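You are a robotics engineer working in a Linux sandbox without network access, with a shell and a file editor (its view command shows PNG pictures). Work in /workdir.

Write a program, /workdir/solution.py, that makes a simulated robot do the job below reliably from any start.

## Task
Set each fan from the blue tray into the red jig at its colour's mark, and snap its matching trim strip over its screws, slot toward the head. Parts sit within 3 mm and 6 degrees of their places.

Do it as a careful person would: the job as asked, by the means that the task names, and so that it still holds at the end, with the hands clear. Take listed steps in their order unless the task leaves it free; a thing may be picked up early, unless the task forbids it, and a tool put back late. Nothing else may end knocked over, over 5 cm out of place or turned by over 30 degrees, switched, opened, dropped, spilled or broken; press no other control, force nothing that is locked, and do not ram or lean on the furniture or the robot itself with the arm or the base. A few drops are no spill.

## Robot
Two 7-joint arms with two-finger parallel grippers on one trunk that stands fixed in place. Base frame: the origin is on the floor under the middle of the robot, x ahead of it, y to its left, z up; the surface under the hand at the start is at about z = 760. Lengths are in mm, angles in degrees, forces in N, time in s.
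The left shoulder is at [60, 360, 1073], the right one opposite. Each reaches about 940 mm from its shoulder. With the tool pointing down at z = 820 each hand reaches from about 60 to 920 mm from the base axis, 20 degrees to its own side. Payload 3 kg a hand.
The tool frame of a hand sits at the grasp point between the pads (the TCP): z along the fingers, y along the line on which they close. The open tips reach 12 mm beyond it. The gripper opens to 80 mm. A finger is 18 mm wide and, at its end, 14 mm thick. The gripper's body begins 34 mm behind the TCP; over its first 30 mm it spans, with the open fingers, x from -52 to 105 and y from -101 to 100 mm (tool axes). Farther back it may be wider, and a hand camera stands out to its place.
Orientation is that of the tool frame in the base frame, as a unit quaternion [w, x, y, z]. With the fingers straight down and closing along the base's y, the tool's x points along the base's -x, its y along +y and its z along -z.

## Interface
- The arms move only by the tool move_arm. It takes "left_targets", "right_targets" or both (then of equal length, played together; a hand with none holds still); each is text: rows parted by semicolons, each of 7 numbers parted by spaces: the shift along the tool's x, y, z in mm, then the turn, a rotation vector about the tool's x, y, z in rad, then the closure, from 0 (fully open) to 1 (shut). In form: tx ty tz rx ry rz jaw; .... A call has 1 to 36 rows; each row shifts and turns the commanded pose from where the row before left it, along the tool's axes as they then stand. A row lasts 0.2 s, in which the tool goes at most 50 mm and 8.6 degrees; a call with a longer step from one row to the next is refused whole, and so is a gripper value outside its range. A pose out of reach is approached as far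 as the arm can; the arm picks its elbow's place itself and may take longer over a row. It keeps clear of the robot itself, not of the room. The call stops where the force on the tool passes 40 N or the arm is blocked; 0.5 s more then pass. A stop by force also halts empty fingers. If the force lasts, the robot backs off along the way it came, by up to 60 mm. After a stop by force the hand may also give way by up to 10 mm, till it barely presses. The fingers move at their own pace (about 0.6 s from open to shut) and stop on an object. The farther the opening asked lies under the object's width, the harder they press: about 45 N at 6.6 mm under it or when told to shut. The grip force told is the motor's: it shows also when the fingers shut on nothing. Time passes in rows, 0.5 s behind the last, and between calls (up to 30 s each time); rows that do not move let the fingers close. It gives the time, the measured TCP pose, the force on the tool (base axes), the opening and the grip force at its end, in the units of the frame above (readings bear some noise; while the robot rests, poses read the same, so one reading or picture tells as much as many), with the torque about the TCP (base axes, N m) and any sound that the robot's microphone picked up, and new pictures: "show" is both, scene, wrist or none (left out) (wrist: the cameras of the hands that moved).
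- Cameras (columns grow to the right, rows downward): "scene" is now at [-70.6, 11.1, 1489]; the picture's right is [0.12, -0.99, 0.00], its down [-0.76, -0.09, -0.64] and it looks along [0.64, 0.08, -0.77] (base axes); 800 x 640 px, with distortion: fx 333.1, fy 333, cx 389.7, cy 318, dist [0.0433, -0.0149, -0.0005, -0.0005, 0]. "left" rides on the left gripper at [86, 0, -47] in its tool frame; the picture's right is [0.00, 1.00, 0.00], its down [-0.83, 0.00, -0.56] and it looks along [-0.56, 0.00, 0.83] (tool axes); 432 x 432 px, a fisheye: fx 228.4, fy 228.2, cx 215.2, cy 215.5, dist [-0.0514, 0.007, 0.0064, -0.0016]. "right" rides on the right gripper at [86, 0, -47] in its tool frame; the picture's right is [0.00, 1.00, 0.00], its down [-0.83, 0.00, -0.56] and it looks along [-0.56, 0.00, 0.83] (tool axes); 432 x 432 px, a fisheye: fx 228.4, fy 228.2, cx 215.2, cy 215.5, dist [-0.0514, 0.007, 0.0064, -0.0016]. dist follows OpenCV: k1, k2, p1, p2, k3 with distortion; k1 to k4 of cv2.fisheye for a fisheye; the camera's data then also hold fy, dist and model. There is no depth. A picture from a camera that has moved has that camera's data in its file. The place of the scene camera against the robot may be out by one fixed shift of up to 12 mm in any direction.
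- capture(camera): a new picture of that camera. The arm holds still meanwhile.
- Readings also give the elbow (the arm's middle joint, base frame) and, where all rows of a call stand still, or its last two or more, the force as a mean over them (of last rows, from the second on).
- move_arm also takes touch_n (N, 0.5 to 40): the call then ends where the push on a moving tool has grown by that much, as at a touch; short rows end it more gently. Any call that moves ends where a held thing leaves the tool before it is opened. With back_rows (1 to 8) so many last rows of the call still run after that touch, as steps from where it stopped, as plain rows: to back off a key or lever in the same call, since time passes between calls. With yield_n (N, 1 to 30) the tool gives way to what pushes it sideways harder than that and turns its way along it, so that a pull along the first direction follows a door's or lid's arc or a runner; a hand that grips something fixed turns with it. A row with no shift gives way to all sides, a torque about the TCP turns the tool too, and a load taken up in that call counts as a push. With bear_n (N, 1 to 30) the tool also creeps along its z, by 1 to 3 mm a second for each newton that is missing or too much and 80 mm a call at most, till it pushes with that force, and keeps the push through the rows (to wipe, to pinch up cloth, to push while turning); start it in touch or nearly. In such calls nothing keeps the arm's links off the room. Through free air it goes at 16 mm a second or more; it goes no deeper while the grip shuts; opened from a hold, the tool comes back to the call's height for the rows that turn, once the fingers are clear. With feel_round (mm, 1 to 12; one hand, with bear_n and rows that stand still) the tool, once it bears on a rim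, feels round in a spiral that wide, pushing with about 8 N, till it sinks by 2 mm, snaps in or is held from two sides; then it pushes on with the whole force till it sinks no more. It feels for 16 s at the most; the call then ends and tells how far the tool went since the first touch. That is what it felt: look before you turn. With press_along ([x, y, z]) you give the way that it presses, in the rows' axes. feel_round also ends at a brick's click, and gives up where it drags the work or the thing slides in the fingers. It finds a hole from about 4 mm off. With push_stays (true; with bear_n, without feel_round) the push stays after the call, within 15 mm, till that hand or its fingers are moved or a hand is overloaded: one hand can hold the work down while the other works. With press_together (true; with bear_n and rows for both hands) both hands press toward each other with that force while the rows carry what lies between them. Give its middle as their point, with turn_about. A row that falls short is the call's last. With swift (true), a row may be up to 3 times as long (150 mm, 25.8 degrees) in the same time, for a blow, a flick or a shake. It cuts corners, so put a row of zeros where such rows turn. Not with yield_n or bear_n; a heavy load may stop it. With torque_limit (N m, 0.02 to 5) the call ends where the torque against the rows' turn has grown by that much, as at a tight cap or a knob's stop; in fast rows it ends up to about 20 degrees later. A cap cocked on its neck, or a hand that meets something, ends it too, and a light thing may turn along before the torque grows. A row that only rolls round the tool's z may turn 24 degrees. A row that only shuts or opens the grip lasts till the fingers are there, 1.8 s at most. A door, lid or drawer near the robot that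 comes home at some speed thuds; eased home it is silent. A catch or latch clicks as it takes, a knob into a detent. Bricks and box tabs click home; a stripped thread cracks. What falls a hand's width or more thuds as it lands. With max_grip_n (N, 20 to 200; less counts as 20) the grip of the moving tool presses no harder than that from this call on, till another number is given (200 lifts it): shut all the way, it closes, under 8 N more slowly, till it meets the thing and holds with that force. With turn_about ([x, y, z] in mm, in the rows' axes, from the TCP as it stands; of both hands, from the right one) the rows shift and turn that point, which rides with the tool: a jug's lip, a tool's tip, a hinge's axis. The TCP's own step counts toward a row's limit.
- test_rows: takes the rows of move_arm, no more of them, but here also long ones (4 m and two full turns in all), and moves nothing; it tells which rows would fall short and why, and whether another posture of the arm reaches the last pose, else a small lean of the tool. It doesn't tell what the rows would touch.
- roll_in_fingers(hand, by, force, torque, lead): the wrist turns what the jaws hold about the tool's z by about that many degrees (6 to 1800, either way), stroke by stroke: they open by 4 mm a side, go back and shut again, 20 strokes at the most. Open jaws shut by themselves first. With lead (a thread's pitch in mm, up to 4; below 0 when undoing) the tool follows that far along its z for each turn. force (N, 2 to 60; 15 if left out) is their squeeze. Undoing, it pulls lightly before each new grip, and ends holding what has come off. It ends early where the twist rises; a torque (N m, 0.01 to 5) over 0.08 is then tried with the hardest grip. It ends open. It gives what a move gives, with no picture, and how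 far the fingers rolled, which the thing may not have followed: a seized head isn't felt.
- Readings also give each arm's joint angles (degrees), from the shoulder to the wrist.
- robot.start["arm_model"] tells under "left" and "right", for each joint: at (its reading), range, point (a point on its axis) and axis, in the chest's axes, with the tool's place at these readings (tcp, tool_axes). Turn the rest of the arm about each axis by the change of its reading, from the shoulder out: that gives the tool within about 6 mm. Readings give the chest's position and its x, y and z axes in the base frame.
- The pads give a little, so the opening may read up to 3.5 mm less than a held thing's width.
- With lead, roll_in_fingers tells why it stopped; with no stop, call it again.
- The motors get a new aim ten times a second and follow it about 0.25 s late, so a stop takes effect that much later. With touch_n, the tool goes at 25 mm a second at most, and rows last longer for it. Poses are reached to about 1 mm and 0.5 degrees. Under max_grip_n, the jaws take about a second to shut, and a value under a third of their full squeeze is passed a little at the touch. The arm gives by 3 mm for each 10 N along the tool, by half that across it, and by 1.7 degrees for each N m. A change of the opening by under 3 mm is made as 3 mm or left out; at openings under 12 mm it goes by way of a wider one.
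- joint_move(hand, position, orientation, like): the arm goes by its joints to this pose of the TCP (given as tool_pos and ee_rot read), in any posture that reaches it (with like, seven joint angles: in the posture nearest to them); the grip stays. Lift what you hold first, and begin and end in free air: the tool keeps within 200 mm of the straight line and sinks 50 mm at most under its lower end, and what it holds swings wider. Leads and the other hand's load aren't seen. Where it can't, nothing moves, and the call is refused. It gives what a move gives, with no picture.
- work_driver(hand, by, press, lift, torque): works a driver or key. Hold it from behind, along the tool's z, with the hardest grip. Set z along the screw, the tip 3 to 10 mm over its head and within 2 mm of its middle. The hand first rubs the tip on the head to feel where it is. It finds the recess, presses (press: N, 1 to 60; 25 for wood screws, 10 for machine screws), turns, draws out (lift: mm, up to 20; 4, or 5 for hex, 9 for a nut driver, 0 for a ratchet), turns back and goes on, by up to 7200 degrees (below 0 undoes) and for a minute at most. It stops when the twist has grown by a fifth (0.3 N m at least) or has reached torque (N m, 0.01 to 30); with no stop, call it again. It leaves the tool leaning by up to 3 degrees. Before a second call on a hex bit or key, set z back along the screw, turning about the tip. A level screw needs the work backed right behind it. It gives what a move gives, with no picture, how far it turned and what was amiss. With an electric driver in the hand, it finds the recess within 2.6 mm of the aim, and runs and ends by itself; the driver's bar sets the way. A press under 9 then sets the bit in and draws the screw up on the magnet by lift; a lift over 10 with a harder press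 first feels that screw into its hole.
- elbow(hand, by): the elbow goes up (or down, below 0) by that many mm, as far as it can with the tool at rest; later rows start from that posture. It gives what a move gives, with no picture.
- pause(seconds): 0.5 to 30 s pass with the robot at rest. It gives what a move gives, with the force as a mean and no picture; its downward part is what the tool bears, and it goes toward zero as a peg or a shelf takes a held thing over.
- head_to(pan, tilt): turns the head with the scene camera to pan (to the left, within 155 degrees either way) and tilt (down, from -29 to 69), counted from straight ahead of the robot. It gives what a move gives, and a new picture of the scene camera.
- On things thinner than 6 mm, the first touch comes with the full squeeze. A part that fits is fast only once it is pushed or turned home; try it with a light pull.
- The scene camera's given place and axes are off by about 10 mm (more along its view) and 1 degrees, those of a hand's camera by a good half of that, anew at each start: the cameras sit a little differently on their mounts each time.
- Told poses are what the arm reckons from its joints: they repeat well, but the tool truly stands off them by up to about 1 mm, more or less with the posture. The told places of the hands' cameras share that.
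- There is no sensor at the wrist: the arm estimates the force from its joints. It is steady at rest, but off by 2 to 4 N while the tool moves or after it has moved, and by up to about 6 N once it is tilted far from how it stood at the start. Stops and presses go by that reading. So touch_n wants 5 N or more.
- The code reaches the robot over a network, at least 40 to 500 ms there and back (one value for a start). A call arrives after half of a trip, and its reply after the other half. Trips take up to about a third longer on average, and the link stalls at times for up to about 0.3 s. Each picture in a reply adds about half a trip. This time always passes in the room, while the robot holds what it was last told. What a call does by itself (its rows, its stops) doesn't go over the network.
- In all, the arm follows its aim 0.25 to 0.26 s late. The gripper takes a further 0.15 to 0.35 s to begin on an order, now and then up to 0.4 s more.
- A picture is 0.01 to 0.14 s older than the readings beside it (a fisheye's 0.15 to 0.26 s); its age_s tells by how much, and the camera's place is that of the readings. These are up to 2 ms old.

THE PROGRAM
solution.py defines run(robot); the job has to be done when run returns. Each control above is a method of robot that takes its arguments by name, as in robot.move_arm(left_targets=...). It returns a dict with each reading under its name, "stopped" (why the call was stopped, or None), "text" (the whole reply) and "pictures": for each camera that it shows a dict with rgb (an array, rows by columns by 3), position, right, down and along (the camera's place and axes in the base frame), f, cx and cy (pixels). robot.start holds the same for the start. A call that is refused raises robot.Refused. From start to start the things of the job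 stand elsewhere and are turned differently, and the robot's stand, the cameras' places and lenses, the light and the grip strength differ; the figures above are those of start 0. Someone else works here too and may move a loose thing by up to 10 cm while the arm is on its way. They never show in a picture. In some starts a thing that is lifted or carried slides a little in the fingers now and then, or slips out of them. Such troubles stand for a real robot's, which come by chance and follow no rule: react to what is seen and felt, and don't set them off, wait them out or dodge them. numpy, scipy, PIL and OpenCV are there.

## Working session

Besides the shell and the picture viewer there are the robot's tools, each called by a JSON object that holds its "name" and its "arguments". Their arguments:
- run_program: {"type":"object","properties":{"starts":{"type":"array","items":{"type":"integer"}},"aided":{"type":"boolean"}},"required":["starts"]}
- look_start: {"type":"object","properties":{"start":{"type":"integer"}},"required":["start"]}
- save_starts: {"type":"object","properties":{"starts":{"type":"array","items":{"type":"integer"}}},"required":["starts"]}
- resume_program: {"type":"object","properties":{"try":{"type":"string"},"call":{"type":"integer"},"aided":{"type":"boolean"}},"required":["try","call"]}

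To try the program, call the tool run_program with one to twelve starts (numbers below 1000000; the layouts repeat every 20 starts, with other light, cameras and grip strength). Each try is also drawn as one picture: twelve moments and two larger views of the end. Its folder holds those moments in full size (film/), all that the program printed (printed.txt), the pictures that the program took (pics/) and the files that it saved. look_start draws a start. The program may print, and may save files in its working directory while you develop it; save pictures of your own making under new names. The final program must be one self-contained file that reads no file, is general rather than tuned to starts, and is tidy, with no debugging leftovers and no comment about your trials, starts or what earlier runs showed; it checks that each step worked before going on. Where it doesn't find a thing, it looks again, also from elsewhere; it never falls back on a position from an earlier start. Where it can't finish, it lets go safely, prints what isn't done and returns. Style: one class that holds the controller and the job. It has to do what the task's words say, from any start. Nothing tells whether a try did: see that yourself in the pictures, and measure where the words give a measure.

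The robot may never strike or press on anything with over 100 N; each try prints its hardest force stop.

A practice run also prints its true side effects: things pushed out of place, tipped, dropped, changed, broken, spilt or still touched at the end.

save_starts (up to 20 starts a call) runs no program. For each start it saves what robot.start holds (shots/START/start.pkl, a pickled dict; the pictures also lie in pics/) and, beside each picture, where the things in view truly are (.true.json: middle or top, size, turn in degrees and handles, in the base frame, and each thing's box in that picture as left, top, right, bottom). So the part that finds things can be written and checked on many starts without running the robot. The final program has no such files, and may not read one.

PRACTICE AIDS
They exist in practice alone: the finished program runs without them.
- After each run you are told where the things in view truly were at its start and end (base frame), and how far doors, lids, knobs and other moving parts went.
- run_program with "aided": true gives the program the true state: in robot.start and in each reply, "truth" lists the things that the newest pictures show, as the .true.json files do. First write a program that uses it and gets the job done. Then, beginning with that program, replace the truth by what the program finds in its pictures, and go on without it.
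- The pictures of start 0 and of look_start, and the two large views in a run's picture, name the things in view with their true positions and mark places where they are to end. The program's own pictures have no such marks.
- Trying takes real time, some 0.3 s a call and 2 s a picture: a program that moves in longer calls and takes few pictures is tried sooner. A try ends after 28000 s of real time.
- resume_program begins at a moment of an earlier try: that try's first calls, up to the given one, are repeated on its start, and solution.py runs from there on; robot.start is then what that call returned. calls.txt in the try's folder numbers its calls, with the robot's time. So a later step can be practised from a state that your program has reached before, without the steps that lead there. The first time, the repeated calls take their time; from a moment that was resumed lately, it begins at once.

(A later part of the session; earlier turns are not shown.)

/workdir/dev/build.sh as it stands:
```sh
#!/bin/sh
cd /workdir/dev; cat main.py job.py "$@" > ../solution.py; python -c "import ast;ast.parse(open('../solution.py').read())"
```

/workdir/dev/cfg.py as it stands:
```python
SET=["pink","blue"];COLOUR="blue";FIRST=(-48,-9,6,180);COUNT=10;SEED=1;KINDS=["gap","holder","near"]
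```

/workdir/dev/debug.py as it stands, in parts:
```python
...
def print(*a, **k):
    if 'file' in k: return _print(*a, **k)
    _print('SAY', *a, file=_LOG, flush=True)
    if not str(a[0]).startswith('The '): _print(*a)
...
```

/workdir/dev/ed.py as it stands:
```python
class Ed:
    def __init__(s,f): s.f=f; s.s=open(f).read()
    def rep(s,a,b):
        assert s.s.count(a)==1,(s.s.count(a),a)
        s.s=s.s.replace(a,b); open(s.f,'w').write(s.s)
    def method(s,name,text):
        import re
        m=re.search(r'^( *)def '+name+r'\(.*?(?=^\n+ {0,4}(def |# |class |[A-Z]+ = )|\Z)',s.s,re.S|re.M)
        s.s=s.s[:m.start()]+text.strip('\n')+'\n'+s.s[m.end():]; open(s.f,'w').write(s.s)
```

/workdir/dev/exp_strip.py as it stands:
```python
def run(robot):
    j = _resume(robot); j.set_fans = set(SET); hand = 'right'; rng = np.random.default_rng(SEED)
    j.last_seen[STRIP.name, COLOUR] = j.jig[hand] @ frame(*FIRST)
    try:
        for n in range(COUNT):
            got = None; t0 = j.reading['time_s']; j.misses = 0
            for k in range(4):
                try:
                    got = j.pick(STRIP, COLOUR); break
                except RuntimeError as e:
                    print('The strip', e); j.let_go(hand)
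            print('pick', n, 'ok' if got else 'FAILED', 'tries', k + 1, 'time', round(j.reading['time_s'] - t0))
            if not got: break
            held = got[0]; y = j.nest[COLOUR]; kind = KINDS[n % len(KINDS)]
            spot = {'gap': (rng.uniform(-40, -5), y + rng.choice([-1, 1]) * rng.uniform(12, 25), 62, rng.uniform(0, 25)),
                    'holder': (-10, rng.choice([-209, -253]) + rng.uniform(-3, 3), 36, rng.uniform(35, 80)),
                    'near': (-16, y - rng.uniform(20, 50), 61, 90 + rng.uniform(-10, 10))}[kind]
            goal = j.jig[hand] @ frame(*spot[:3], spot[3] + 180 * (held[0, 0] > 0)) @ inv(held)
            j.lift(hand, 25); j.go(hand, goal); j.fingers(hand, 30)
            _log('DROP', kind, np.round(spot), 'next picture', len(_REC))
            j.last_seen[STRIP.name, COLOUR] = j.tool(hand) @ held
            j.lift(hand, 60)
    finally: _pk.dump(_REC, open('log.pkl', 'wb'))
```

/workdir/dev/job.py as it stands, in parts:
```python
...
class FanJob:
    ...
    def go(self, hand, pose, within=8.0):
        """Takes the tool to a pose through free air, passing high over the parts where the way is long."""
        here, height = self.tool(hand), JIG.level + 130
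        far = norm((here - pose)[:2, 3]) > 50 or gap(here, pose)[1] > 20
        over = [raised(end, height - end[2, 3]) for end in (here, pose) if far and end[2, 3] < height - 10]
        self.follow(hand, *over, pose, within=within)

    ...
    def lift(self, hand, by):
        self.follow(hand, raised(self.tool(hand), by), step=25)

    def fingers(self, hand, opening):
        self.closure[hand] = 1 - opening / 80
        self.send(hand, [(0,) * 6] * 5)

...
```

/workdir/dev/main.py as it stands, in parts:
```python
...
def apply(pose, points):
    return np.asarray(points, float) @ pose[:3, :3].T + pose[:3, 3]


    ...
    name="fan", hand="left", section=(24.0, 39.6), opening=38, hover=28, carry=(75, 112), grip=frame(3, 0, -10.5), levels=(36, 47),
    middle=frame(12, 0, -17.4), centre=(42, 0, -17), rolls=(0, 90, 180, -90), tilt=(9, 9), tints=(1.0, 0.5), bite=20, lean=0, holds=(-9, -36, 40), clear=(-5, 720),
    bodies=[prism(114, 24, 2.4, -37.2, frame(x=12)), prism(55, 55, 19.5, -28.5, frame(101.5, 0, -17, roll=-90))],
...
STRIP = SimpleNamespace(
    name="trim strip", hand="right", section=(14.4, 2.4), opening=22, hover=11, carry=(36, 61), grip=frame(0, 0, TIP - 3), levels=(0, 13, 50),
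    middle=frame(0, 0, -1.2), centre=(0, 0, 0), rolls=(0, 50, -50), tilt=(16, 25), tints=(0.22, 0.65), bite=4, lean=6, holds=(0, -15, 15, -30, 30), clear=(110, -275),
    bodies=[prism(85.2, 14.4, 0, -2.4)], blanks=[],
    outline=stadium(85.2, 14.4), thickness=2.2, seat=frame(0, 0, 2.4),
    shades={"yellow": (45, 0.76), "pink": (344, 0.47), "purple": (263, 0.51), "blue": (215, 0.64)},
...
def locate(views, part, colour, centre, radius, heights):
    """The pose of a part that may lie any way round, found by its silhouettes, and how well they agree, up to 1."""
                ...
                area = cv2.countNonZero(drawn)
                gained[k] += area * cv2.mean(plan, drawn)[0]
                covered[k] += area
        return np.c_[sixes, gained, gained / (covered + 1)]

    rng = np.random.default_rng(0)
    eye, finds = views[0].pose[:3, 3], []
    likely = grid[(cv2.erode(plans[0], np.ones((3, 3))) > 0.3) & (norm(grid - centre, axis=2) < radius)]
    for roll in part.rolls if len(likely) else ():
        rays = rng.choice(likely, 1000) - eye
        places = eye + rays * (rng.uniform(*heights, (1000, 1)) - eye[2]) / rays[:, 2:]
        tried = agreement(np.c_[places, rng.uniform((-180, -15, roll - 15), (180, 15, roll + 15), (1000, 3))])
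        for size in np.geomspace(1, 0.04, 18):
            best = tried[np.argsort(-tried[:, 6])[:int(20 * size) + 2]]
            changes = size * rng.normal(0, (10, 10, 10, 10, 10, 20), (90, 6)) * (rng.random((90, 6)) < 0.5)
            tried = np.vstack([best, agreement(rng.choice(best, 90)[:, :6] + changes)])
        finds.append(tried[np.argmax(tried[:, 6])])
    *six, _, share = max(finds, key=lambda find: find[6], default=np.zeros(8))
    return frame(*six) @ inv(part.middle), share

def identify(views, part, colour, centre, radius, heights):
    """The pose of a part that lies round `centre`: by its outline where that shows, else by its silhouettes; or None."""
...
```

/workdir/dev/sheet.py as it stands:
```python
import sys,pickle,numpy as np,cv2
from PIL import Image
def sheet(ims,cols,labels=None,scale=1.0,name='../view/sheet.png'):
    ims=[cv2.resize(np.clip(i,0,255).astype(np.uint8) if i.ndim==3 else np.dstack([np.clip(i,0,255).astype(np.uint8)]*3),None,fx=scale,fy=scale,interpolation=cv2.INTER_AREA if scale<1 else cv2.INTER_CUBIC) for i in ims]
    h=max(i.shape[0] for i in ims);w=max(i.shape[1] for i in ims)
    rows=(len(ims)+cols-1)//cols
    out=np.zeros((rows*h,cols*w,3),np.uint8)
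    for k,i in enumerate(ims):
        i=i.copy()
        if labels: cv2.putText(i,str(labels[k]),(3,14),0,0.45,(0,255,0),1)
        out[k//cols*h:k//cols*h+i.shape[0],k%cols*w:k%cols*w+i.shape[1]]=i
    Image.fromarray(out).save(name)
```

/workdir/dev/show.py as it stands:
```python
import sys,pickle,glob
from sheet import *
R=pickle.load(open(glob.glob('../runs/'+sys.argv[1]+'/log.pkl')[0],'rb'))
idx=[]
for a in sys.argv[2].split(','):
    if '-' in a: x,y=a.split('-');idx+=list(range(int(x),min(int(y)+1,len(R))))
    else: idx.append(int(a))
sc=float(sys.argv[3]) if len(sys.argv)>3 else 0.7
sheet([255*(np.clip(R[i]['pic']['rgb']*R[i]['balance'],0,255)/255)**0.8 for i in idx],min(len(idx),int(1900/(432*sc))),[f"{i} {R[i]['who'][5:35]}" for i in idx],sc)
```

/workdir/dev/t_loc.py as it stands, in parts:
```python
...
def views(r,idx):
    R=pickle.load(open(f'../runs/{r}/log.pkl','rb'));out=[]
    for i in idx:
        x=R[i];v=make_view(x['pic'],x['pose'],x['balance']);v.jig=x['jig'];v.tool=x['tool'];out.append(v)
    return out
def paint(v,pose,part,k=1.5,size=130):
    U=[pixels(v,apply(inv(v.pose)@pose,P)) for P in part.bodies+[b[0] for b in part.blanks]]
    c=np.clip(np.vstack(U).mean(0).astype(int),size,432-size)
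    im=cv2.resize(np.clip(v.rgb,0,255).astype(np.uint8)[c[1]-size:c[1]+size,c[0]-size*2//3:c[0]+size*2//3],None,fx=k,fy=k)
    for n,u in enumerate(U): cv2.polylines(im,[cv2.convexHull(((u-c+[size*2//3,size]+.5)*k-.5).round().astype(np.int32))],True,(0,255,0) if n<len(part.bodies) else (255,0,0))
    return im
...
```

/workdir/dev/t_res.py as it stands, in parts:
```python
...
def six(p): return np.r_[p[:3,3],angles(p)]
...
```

```bash
cd /workdir/dev; cat > dg.py <<'E'
import sys,glob,re
for d in sorted(glob.glob(f'../runs/{sys.argv[1]}')):
    print('==',d[8:]);out=[]
    for l in open(d+'/log.txt'):
        l=l.rstrip()
        num=lambda s:' '.join(str(round(float(x))) for x in s.strip('[] ').replace(',',' ').split())
        if l.startswith('DROP'): out.append(re.sub(r'\s+',' ',re.sub(r"[('),]|trim |next picture","",l)))
        elif l.startswith('SAY'): out.append('  '+l[4:].replace('trim ','').replace('The ','')[:70])
        elif l.startswith('  identify') and (' 50 ' in l[-60:] or 'None' in l):
            m=re.match(r'  identify +(\w+) (\w+) \[(\d+).*\] (\d+) (.*)',l);out.append(f"    id {m[3]} "+(m[5] if m[5]=='None' else num(m[5])))
        else:
            m=re.match(r'#\d+ t=\S+ \w (\S*) (\[.*?\]) F=(\[.*?\]) w=(\S+) (err \[.*?\])? ?(.*) q=',l)
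            if m and re.match('nudge|grab|fingers<grab|fingers<take|take|turn_over|fingers<turn',m[1]) and len(sys.argv)>2:
                if m[1].startswith('fingers') : out.append(f"      {m[1].split('<')[1]} w={m[4]}")
                elif m[6].strip() or m[1].startswith('nudge<'): out.append(f"      {m[1].split('<')[0]} {num(m[2])} F {num(m[3])} {'stop' if m[6].strip() else ''}")
    print('\n'.join(out))
E
python dg.py '019*' v
```

```text
== 019_start56
    id 3 -47 -9 6 -179 1 38
      nudge -35 -5 25 F 1 1 2 stop
      nudge -59 -5 20 F 3 2 9 
    id 9 -72 -6 8 178 0 5
      take -73 -7 35 F 0 0 0 stop
  strip something is in the fingers' way
    id 17 -73 -6 8 178 0 5
      take -72 -6 35 F 1 1 0 stop
  strip something is in the fingers' way
    id 25 -73 -6 8 178 0 5
      grab -75 -6 35 F 1 1 0 stop
      grab -61 -5 36 F 0 1 0 stop
      grab w=13.3
    id 31 109 -276 0 89 0 -1
      take w=13.3
  pick 0 ok tries 3 time 250
DROP gap [-22. 52. 62. 24.] 37
    id 40 -33 65 34 56 48 -32
      nudge -25 78 47 F 2 2 1 stop
      nudge -40 64 50 F 4 6 2 stop
    id 46 -74 77 3 -8 0 9
      grab -77 78 36 F 0 -1 2 stop
      grab -91 79 32 F 2 0 0 stop
      grab -63 76 60 F 1 2 -1 stop
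      grab w=13.3
      turn_over w=13.3
      turn_over w=34.4
  unwind right [-68, 80, 78, 126, 24, 36, -28] [37, 3, -14, 123, 1, 54, 
    id 54 -16 43 53 -89 -9 -2
      take w=13.3
  pick 1 ok tries 1 time 212
DROP holder [ -10. -210. 36. 70.] 60
    id 63 -8 -189 16 -97 -21 1
      grab w=13.3
    id 69 111 -276 -1 88 0 -23
      take w=13.3
  pick 2 ok tries 1 time 112
DROP near [-16. 3. 61. 100.] 75
    id 78 -25 -13 12 142 11 9
      take -27 -11 36 F -1 1 1 stop
  strip something is in the fingers' way
    id 86 -25 -13 12 142 11 8
      take -26 -11 36 F 0 0 1 stop
  strip something is in the fingers' way
    id 94 -25 -13 12 142 11 9
      grab -31 -10 38 F 0 2 1 stop
      grab -45 0 45 F 0 0 3 stop
      grab -5 -29 34 F 1 3 0 stop
      grab -62 12 63 F 1 2 1 stop
      nudge -14 -21 28 F 0 1 2 stop
      nudge -34 -5 23 F 4 -2 7 
    id 100 -28 -9 11 143 11 3
      grab -36 -6 38 F 0 1 2 stop
      grab -19 -17 25 F 0 2 2 stop
      grab -55 6 62 F 0 2 4 stop
      grab -9 -24 32 F 0 2 2 stop
      grab -67 16 63 F 2 2 1 stop
      nudge -17 -5 26 F 1 1 2 stop
      nudge -38 -2 23 F 5 0 9 
    id 106 -35 -10 12 144 11 4
      grab -42 -6 38 F -1 2 2 stop
      grab -26 -17 25 F 0 1 2 stop
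      grab -61 6 62 F 1 1 3 stop
      grab w=13.3
    id 112 111 -274 0 90 0 -16
      take w=13.3
  pick 3 ok tries 3 time 394
```

```bash
cd /workdir/dev; python - <<'E'
from ed import *
e=Ed('exp_strip.py')
e.rep("""            j.lift(hand, 25); j.go(hand, goal); j.fingers(hand, 30)
""","""            try: j.lift(hand, 25); j.go(hand, goal)
            except RuntimeError as e: print('The real', e)
            j.fingers(hand, 30)
""")
E
python state.py 017_start58 > st.py; echo 'SET=["pink","blue","yellow"];COLOUR="yellow";FIRST=(-8,-209,6,60);COUNT=14;SEED=2;KINDS=["holder","gap","near","gap"]' > cfg.py; ./build.sh debug.py cfg.py st.py exp_strip.py
```

```text
(no output)
```

{"name": "resume_program", "arguments": {"try": "017_start58", "call": 285, "aided": true}}

```text
start 58: the program ran to its end; ended at 1281 s after 560 calls; force stops 3, the hardest at 40 N; side effects: none; picture: runs/020_start58/film.png
truly, at the start (base frame, mm): pink tray fan middle [514.0, 201.0, 789.0], turned 1.0 degrees; blue tray fan middle [511.0, 349.0, 789.0], turned 1.0 degrees; yellow tray fan middle [515.0, 127.0, 789.0], turned 1.0 degrees; purple tray fan middle [512.0, 275.0, 789.0], turned 1.0 degrees; pink trim strip middle [495.0, -353.0, 777.0], turned 0.0 degrees; blue trim strip middle [495.0, -441.0, 777.0], turned 0.0 degrees; yellow trim strip middle [495.0, -309.0, 777.0], turned 0.0 degrees; purple trim strip middle [495.0, -397.0, 777.0], turned 0.0 degrees; carton flap middle [777.0, -210.0, 950.0], turned to -0.0 degrees (shut 0.0, open 150.0); fan tray middle [514.0, 238.0, 767.0], turned -89.0 degrees; trim strip middle [715.0, 215.0, 801.0], turned 0.0 degrees; trim strip middle [715.0, 40.0, 801.0], turned 0.0 degrees; finished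 hand fan middle [726.0, 215.0, 783.0], turned 0.0 degrees; fan carton middle [780.0, -210.0, 855.0], turned -90.0 degrees; finished hand fan middle [726.0, 40.0, 783.0], turned 0.0 degrees; carton flap middle [832.0, -100.0, 979.0], turned to 125.0 degrees (shut 0.0, open 150.0)
truly, at the end (base frame, mm): pink tray fan middle [518.0, 14.0, 797.0], turned 0.0 degrees; blue tray fan middle [518.0, -62.0, 797.0], turned 0.0 degrees; yellow tray fan middle [517.0, -138.0, 796.0], turned 0.0 degrees; purple tray fan middle [512.0, 275.0, 789.0], turned 1.0 degrees; pink trim strip middle [477.0, 14.0, 813.0], turned 0.0 degrees; blue trim strip middle [477.0, -62.0, 813.0], turned 0.0 degrees; yellow trim strip middle [488.0, -122.0, 811.0], turned -90.0 degrees; purple trim strip middle [495.0, -397.0, 777.0], turned 0.0 degrees; trim strip middle [715.0, 40.0, 801.0], turned 0.0 degrees; trim strip middle [715.0, 215.0, 801.0], turned 0.0 degrees; fan tray middle [514.0, 238.0, 767.0], turned -89.0 degrees; finished hand fan middle [726.0, 40.0, 783.0], turned 0.0 degrees; finished hand fan middle [726.0, 215.0, 783.0], turned 0.0 degrees; fan head middle [814.0, 40.0, 788.0], turned to 0.0 degrees (shut 0.0, open 80.0); fan head middle [814.0, 215.0, 788.0], turned to 0.0 degrees (shut 0.0, open 80.0); fan carton middle [780.0, -100.0, 855.0], turned -90.0 degrees
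truly, parts that move: carton flap turns from 0 (shut) to 150 (open) degrees: -0 at the start, -0 to -0 on the way, -0 at the end; carton flap turns from 0 (shut) to 150 (open) degrees: 125 at the start, 125 to 125 on the way, 125 at the end; fan head turns from 0 (shut) to 80 (open) degrees: 0 at the start, 0 to 0 on the way, 0 at the end; carton flap turns from 0 (shut) to 150 (open) degrees: -0 at the start, -0 to 125 on the way, 125 at the end; top pedestal drawer slides from 0 (shut) to 455 (open) mm: 0 at the start, 0 to 0 on the way, 0 at the end; fan head turns from 0 (shut) to 80 (open) degrees: 0 at the start, 0 to 0 on the way, 0 at the end; fan head turns from 0 (shut) to 80 (open) degrees: 0 at the start, 0 to 0 on the way, 0 at the end
pick 0 ok tries 3 time 211
pick 1 FAILED tries 4 time 601
```

```bash
cd /workdir/dev; python dg.py '020*' v
```

```text
== 020_start58
    id 3 -8 -209 5 60 0 43
      nudge -3 -197 23 F -1 -1 2 stop
      nudge -15 -218 17 F -1 3 6 
    id 9 -5 -212 5 52 0 3
      take -5 -212 23 F -1 -1 2 stop
  strip something is in the fingers' way
    id 17 -5 -212 6 52 0 -14
      take -6 -212 23 F -2 -2 2 stop
  strip something is in the fingers' way
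    id 25 -5 -212 6 52 0 2
      grab -6 -212 25 F -1 -2 1 stop
      grab -16 -223 24 F -1 -3 2 stop
      grab 2 -200 22 F 1 -2 0 stop
      grab w=13.3
    id 31 110 -276 -1 90 0 -14
      take w=12.9
  pick 0 ok tries 3 time 211
  real stopped in row 13 (right hand): the held thing left the tool
DROP holder [ -10. -208. 36. 68.] 37
    id 40 -6 -208 0 48 0 -13
      grab -9 -207 21 F -1 -1 1 stop
      grab -19 -220 24 F -1 0 1 stop
      grab 2 -197 22 F 0 -2 0 stop
      grab -29 -230 12 F 0 -1 2 stop
      grab w=13.3
      turn_over w=13.3
      turn_over w=34.2
  unwind left [139, -96, -101, 139, -6, -13, -5] [77, -11, -43, 136, -9,
    id 48 -56 0 3 165 0 8
      grab -63 -1 60 F 0 -1 1 stop
      grab -48 -3 63 F 0 -2 3 stop
      grab -76 4 43 F -1 -4 2 stop
      grab -34 -9 63 F 1 -2 5 stop
      grab -89 7 32 F 0 -2 2 stop
      nudge -43 -4 18 F 1 -1 0 stop
      nudge -69 3 15 F 4 -2 8 
    id 56 -81 7 4 164 0 2
      grab -85 6 37 F 0 -3 1 stop
      grab -72 2 44 F 0 -3 0 stop
      grab -98 11 13 F 0 -1 0 stop
      grab w=13.3
      turn_over w=13.3
      turn_over w=34.2
  unwind right [-139, -38, 116, 133, 89, 127, -68] [-4, -21, 13, 149, 6,
  unwind left [136, -93, -98, 135, 14, 5, -22] [78, -11, -44, 136, -10, 
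    id 61 None
    id 64 None
    id 67 None
    id 70 None
    id 76 None
    id 79 None
  strip it is not in sight
    id 82 None
    id 85 None
    id 88 None
    id 91 None
    id 97 None
    id 100 None
  strip it is not in sight
    id 103 None
    id 106 None
    id 109 None
    id 112 None
    id 118 None
    id 121 None
  strip it is not in sight
    id 127 None
    id 130 None
    id 133 None
    id 136 None
    id 142 None
    id 145 None
  strip it is not in sight
  pick 1 FAILED tries 4 time 601
```

```bash
cd /workdir/dev; grep -n "turn_over w\|fingers<turn_over" ../runs/020_start58/log.txt | head -1; awk 'NR>=168 && NR<=196' ../runs/020_start58/log.txt | cut -c1-260; python show.py 020_start58 46-48,59-61,73-78 0.7
```

```text
182:#144 t=760.9 l fingers<turn_over<clear_away<pick [-28.7  14.8 198.8] F=[3.1, -5.6, 2.8] w=13.3    q=[139, -96, -101, 139, -6, -13, -5]
#130 t=722.4 r grab [ -23.6 -218.1   68.9] F=[0.6, -0.6, 0.4] w=22.0 err [-0.1  0.6  0.2  0.1 -0.   0.3]   q=[-30, 9, 32, 155, -22, 13, -25]
#131 t=723.4 r  [  -3.  -197.4   68.1] F=[-0.7, -1.2, -0.3] w=22.0 err [ 0.2 -0.8 -0.5  0.1  0.1 -0.4]   q=[-26, 12, 29, 150, -26, 15, -19]
#132 t=726.9 r grab [   1.8 -197.1   21.9] F=[-0.2, -1.6, 0.2] w=22.0 err [-1.  -0.2 13.  -0.4  0.1 -0.3] stopped in row 14 (right hand): the force on the tool changed by as mu  q=[-16, 21, 17, 146, -40, 10, -8]
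#133 t=728.1 r grab [  -3.2 -196.8   68.4] F=[-0.7, -1.8, -0.4] w=22.0 err [-0.  -0.2 -0.2  0.  -0.4  0.2]   q=[-26, 12, 30, 151, -26, 14, -20]
#134 t=729.3 r  [ -33.9 -229.6   68.5] F=[0.3, -2.0, 0.4] w=22.0 err [-0.3  0.2 -0.3  0.1  0.1  0.2]   q=[-32, 8, 32, 157, -20, 12, -28]
#135 t=733.1 r grab [ -28.7 -229.9   12.2] F=[0.1, -0.6, 2.2] w=22.1 err [-1.   0.1  3.1  0.1  0.3 -0.2] stopped in row 16 (right hand): the force on the tool changed by as mu  q=[-16, 20, 11, 151, -43, 6, -10]
#136 t=734.3 r grab [ -33.4 -230.    68.6] F=[0.4, -1.2, -0.2] w=22.0 err [ 0.2 -0.2 -0.2  0.1 -0.1 -0.2]   q=[-31, 8, 31, 157, -22, 12, -27]
#137 t=736.7 r  [   6.7 -186.    68.5] F=[0.0, -1.8, 1.8] w=22.0 err [-0.3 -0.3  0.   0.1  0.1  0.1]   q=[-28, 14, 32, 148, -29, 16, -17]
#138 t=740.7 r grab [  12.7 -185.7    9.6] F=[-1.3, -1.4, 4.2] w=21.8 err [-0.3  0.1  0.8  0.  -0.1  0.2]   q=[-18, 25, 19, 143, -46, 11, -3]
#139 t=742.8 r fingers<grab<clear_away<pick [  12.9 -185.2    9.6] F=[-2.0, -0.5, 5.5] w=13.3    q=[-17, 25, 19, 143, -46, 11, -3]
#140 t=745.8 r clear_away<pick [  12.3 -186.4   48.1] F=[-0.6, -0.7, -1.5] w=13.3 err [-0.6 -1.2 -1.5  0.   0.   0.1]   q=[-25, 18, 28, 146, -36, 15, -11]
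#141 t=751.2 r  [  1.5   0.7 199.2] F=[-0.7, 0.6, -1.6] w=13.3 err [ 1.5  0.7 -0.8 -0.6  0.  -0.3]   q=[-51, 30, 60, 138, 84, 64, -64]
#142 t=754.4 l  [-34.2  85.1 203.5] F=[1.0, -4.1, -1.3] w=34.8 err [-0.8  0.3 -0.3 -0.2  0.1  0.2]   q=[125, -94, -102, 147, -7, -6, -5]
#143 t=758.9 l turn_over [-28.8  14.6 198.5] F=[3.9, -5.5, -0.4] w=34.8 err [ 0.3 -0.5 -0.4 -0.2  0.1  0.2]   q=[139, -96, -101, 139, -6, -12, -5]
#144 t=760.9 l fingers<turn_over<clear_away<pick [-28.7  14.8 198.8] F=[3.1, -5.6, 2.8] w=13.3    q=[139, -96, -101, 139, -6, -13, -5]
#145 t=762.9 r fingers<turn_over<clear_away<pick [  1.3   0.7 198.8] F=[-0.9, 1.3, -1.7] w=34.2    q=[-51, 31, 60, 138, 84, 64, -64]
#146 t=764.9 r turn_over [  -0.4 -199.2  199.5] F=[-0.1, 0.9, -0.9] w=34.2 err [-0.1  0.1  0.3  0.2 -0.1 -0. ]   q=[-68, 27, 50, 136, 62, 83, -58]
#147 t=768.1 r  [ -84.3 -399.4  252.9] F=[0.8, -1.8, -0.3] w=34.2 err [-0.5  0.6  0.4 -0.   0.1 -0.2]   q=[-75, -40, 52, 150, 34, 62, -48]
#148 t=769.1 l unwind<unwind [-28.4  14.9 199.8] F=[-0.9, -5.0, -0.8] w=13.3 err [ 0.1 -0.1 -0.1 -0.2  0.  -0. ]   q=[139, -96, -101, 139, -6, -13, -5]
SAY The unwind left [139, -96, -101, 139, -6, -13, -5] [77, -11, -43, 136, -9, 52, 40] None
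#149 t=776.6 l  [-17.1 -38.2  91.6] F=[-0.2, 1.3, -0.6] w=13.3 err [-1.1 -0.1 -0.4 -0.2 -0.   0.2]   q=[69, 36, -22, 103, 18, 45, -52]
#150 t=779.6 l let_go<turn_over [-15.3 -38.4  61.5] F=[-1.0, 1.6, 4.8] w=13.3 err [ 0.7 -0.4  2.5 -0.2 -0.   0. ]   q=[69, 40, -21, 102, 20, 42, -53]
#151 t=782.0 l fingers<let_go<turn_over<clear_away [-15.3 -38.3  61.6] F=[-0.6, 1.2, -1.1] w=23.1    q=[69, 40, -21, 102, 20, 42, -53]
#152 t=783.6 l let_go<turn_over [-15.7 -37.5 127.3] F=[0.3, -0.1, -1.7] w=23.1 err [-0.4  0.9 -2.6  0.  -0.2 -0.4]   q=[70, 32, -23, 103, 16, 48, -51]
#153 t=787.2 l  [-84.8 399.5 253.5] F=[0.1, 0.5, -1.0] w=23.1 err [-2.6 -0.4  0.4  0.3 -0.1 -0.2]   q=[48, -37, -38, 155, -25, 58, 30]
#154 t=790.0 r  [   8.9 -108.1  189.5] F=[0.3, -0.7, 0.2] w=34.2 err [ 0.4  0.3 -0.4 -0.   0.1 -0.1]   q=[-70, -40, 86, 136, 49, 59, -16]
#155 picture 45 look_down<find<pick
#156 t=792.9 r  [  8.8  32.1 190.1] F=[0.7, -2.4, -0.6] w=34.2 err [-0.1  0.5  0.1 -0.   0.1 -0.1]   q=[-69, -44, 96, 124, 51, 63, -1]
#157 picture 46 look_down<find<pick
```

View /workdir/view/sheet.png

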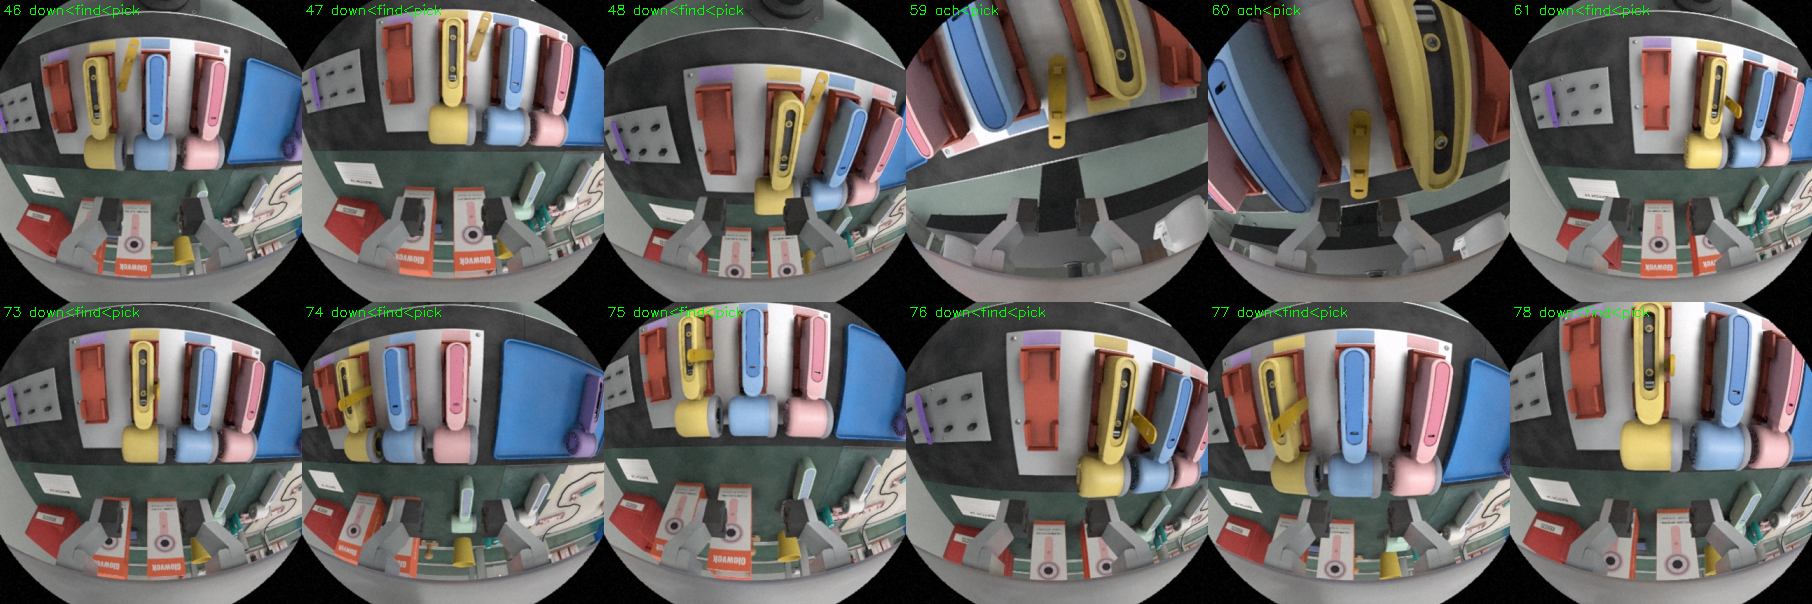

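```bash
cd /workdir/dev; python - <<'E'
from ed import *
m=Ed('main.py')
m.rep("rolls=(0, 90, 180, -90)","slants=((0, 0), (0, 90), (0, 180), (0, -90))")
m.rep("rolls=(0, 50, -50)","slants=((0, 0), (0, 50), (0, -50), (45, 0), (75, 0))")
m.rep("for roll in part.rolls if","for pitch, roll in part.slants if")
m.rep("rng.uniform((-180, -15, roll - 15), (180, 15, roll + 15), (1000, 3))","rng.uniform(-1, 1, (1000, 3)) * (180, 15, 15) + (0, pitch, roll)")
E
cat > t_st.py <<'E'
from t_loc import *
ims=[]
for r,idx,ctr,rad in [('020_start58',(61,62,63),(-16,-38),150),('020_start58',(73,74,75),(0,40),150),('020_start58',(76,77,78),(-16,-22),50),('020_start58',(82,83,84),(-16,-22),150)]:
    V=views(r,idx);J=V[0].jig;t=time.time()
    p,s=locate(V,STRIP,'yellow',apply(J,(*ctr,25)),rad,J[2,3]+np.array([-40,85]))
    q=identify(V,STRIP,'yellow',apply(J,(*ctr,25)),rad,J[2,3]+np.array([0,13,50]))
    print(idx,six(inv(J)@p),round(s,2),None if q is None else six(inv(J)@q),round(time.time()-t,1))
    ims+=[paint(v,p,STRIP,3,60) for v in V]
sheet(ims,6)
E
python t_st.py; grep "locate" ../runs/020_start58/log.txt | sed -n 19,26p
```

```text
(61, 62, 63) [ -13.81  -21.85   44.75  113.02   88.36 -178.23] 0.47 [-14.25 -18.72  47.96 -94.85 -86.52  -4.36] 4.6
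(73, 74, 75) [-14.47 -21.16  43.07  87.75  87.45  -8.07] 0.86 [-14.71 -19.08  45.3  -84.68 -86.59  -1.07] 4.5
(76, 77, 78) [-13.33 -17.73  42.7   66.36  83.66  -7.48] 0.59 [-14.17 -18.76  43.68 -97.35 -86.99  -5.49] 4.1
(82, 83, 84) [-15.39 -19.27  44.99  86.16  88.21 -14.68] 0.44 [-14.21 -18.73  48.6  -92.13 -86.38  -6.42] 4.4
  locate strip yellow [67, 68, 69] round [   0. -140.   25.] 150 [  0.41 -49.91  27.41 178.23  15.43 -92.74] 0.28
  locate strip yellow [70, 71, 72] round [   0. -500.   25.] 150 [-503.52  101.42 -765.46   -0.13    0.05    0.06] 0.0
  locate strip yellow [73, 74, 75] round [ 0. 40. 25.] 150 [-12.22 -27.78  50.96 -79.86  72.92 -51.91] 0.72
  locate strip yellow [76, 77, 78] round [-12. -28.  25.] 50 [  39.65   61.75  -42.2  -120.17  -66.28  -20.73] 0.32
  locate strip yellow [79, 80, 81] round [  0. 220.  25.] 150 [-503.52  101.42 -765.46   -0.13    0.05    0.06] 0.0
  locate strip yellow [82, 83, 84] round [-16. -38.  25.] 150 [-8.84 -9.47 26.41 67.92 65.62 66.42] 0.05
  locate strip yellow [85, 86, 87] round [   0. -320.   25.] 150 [-503.52  101.42 -765.46   -0.13    0.05    0.06] 0.0
  locate strip yellow [88, 89, 90] round [   0. -140.   25.] 150 [  1.18 -49.81  26.81  -1.14 -10.    92.02] 0.25
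```

View /workdir/view/sheet.png

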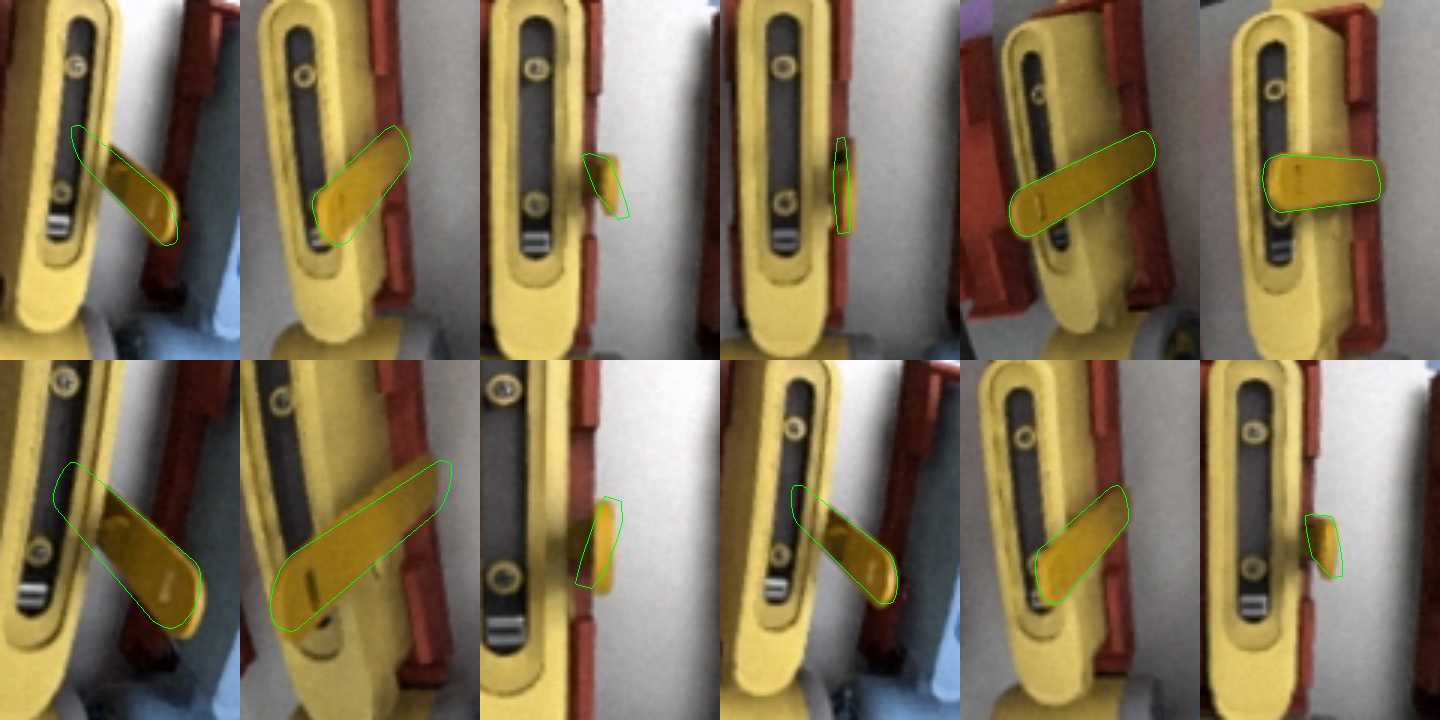

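```bash
cd /workdir/dev; python - <<'E'
import glob,re
n=0
for f in sorted(glob.glob('../runs/01[2-9]*/log.txt')+glob.glob('../runs/02*/log.txt')):
    L=open(f).read().split('\n')
    for a,b in zip(L,L[1:]):
        if a.startswith('  locate strip') and b.startswith('  identify strip') and 'None' not in b:
            n+=1
            pa=re.findall(r'\[([^\]]*)\]',a)[-1].split();pb=re.findall(r'\[([^\]]*)\]',b)[-1].split()
            if pa[:3]==pb[:3]: print(f[8:-8],a[9:140])
print(n)
E
```

```text
020_start58 strip yellow [73, 74, 75] round [ 0. 40. 25.] 150 [-12.22 -27.78  50.96 -79.86  72.92 -51.91] 0.72
020_start58 strip yellow [115, 116, 117] round [ 0. 40. 25.] 150 [-12.   -28.2   32.88 -78.98  88.   -36.88] 0.77
231
```

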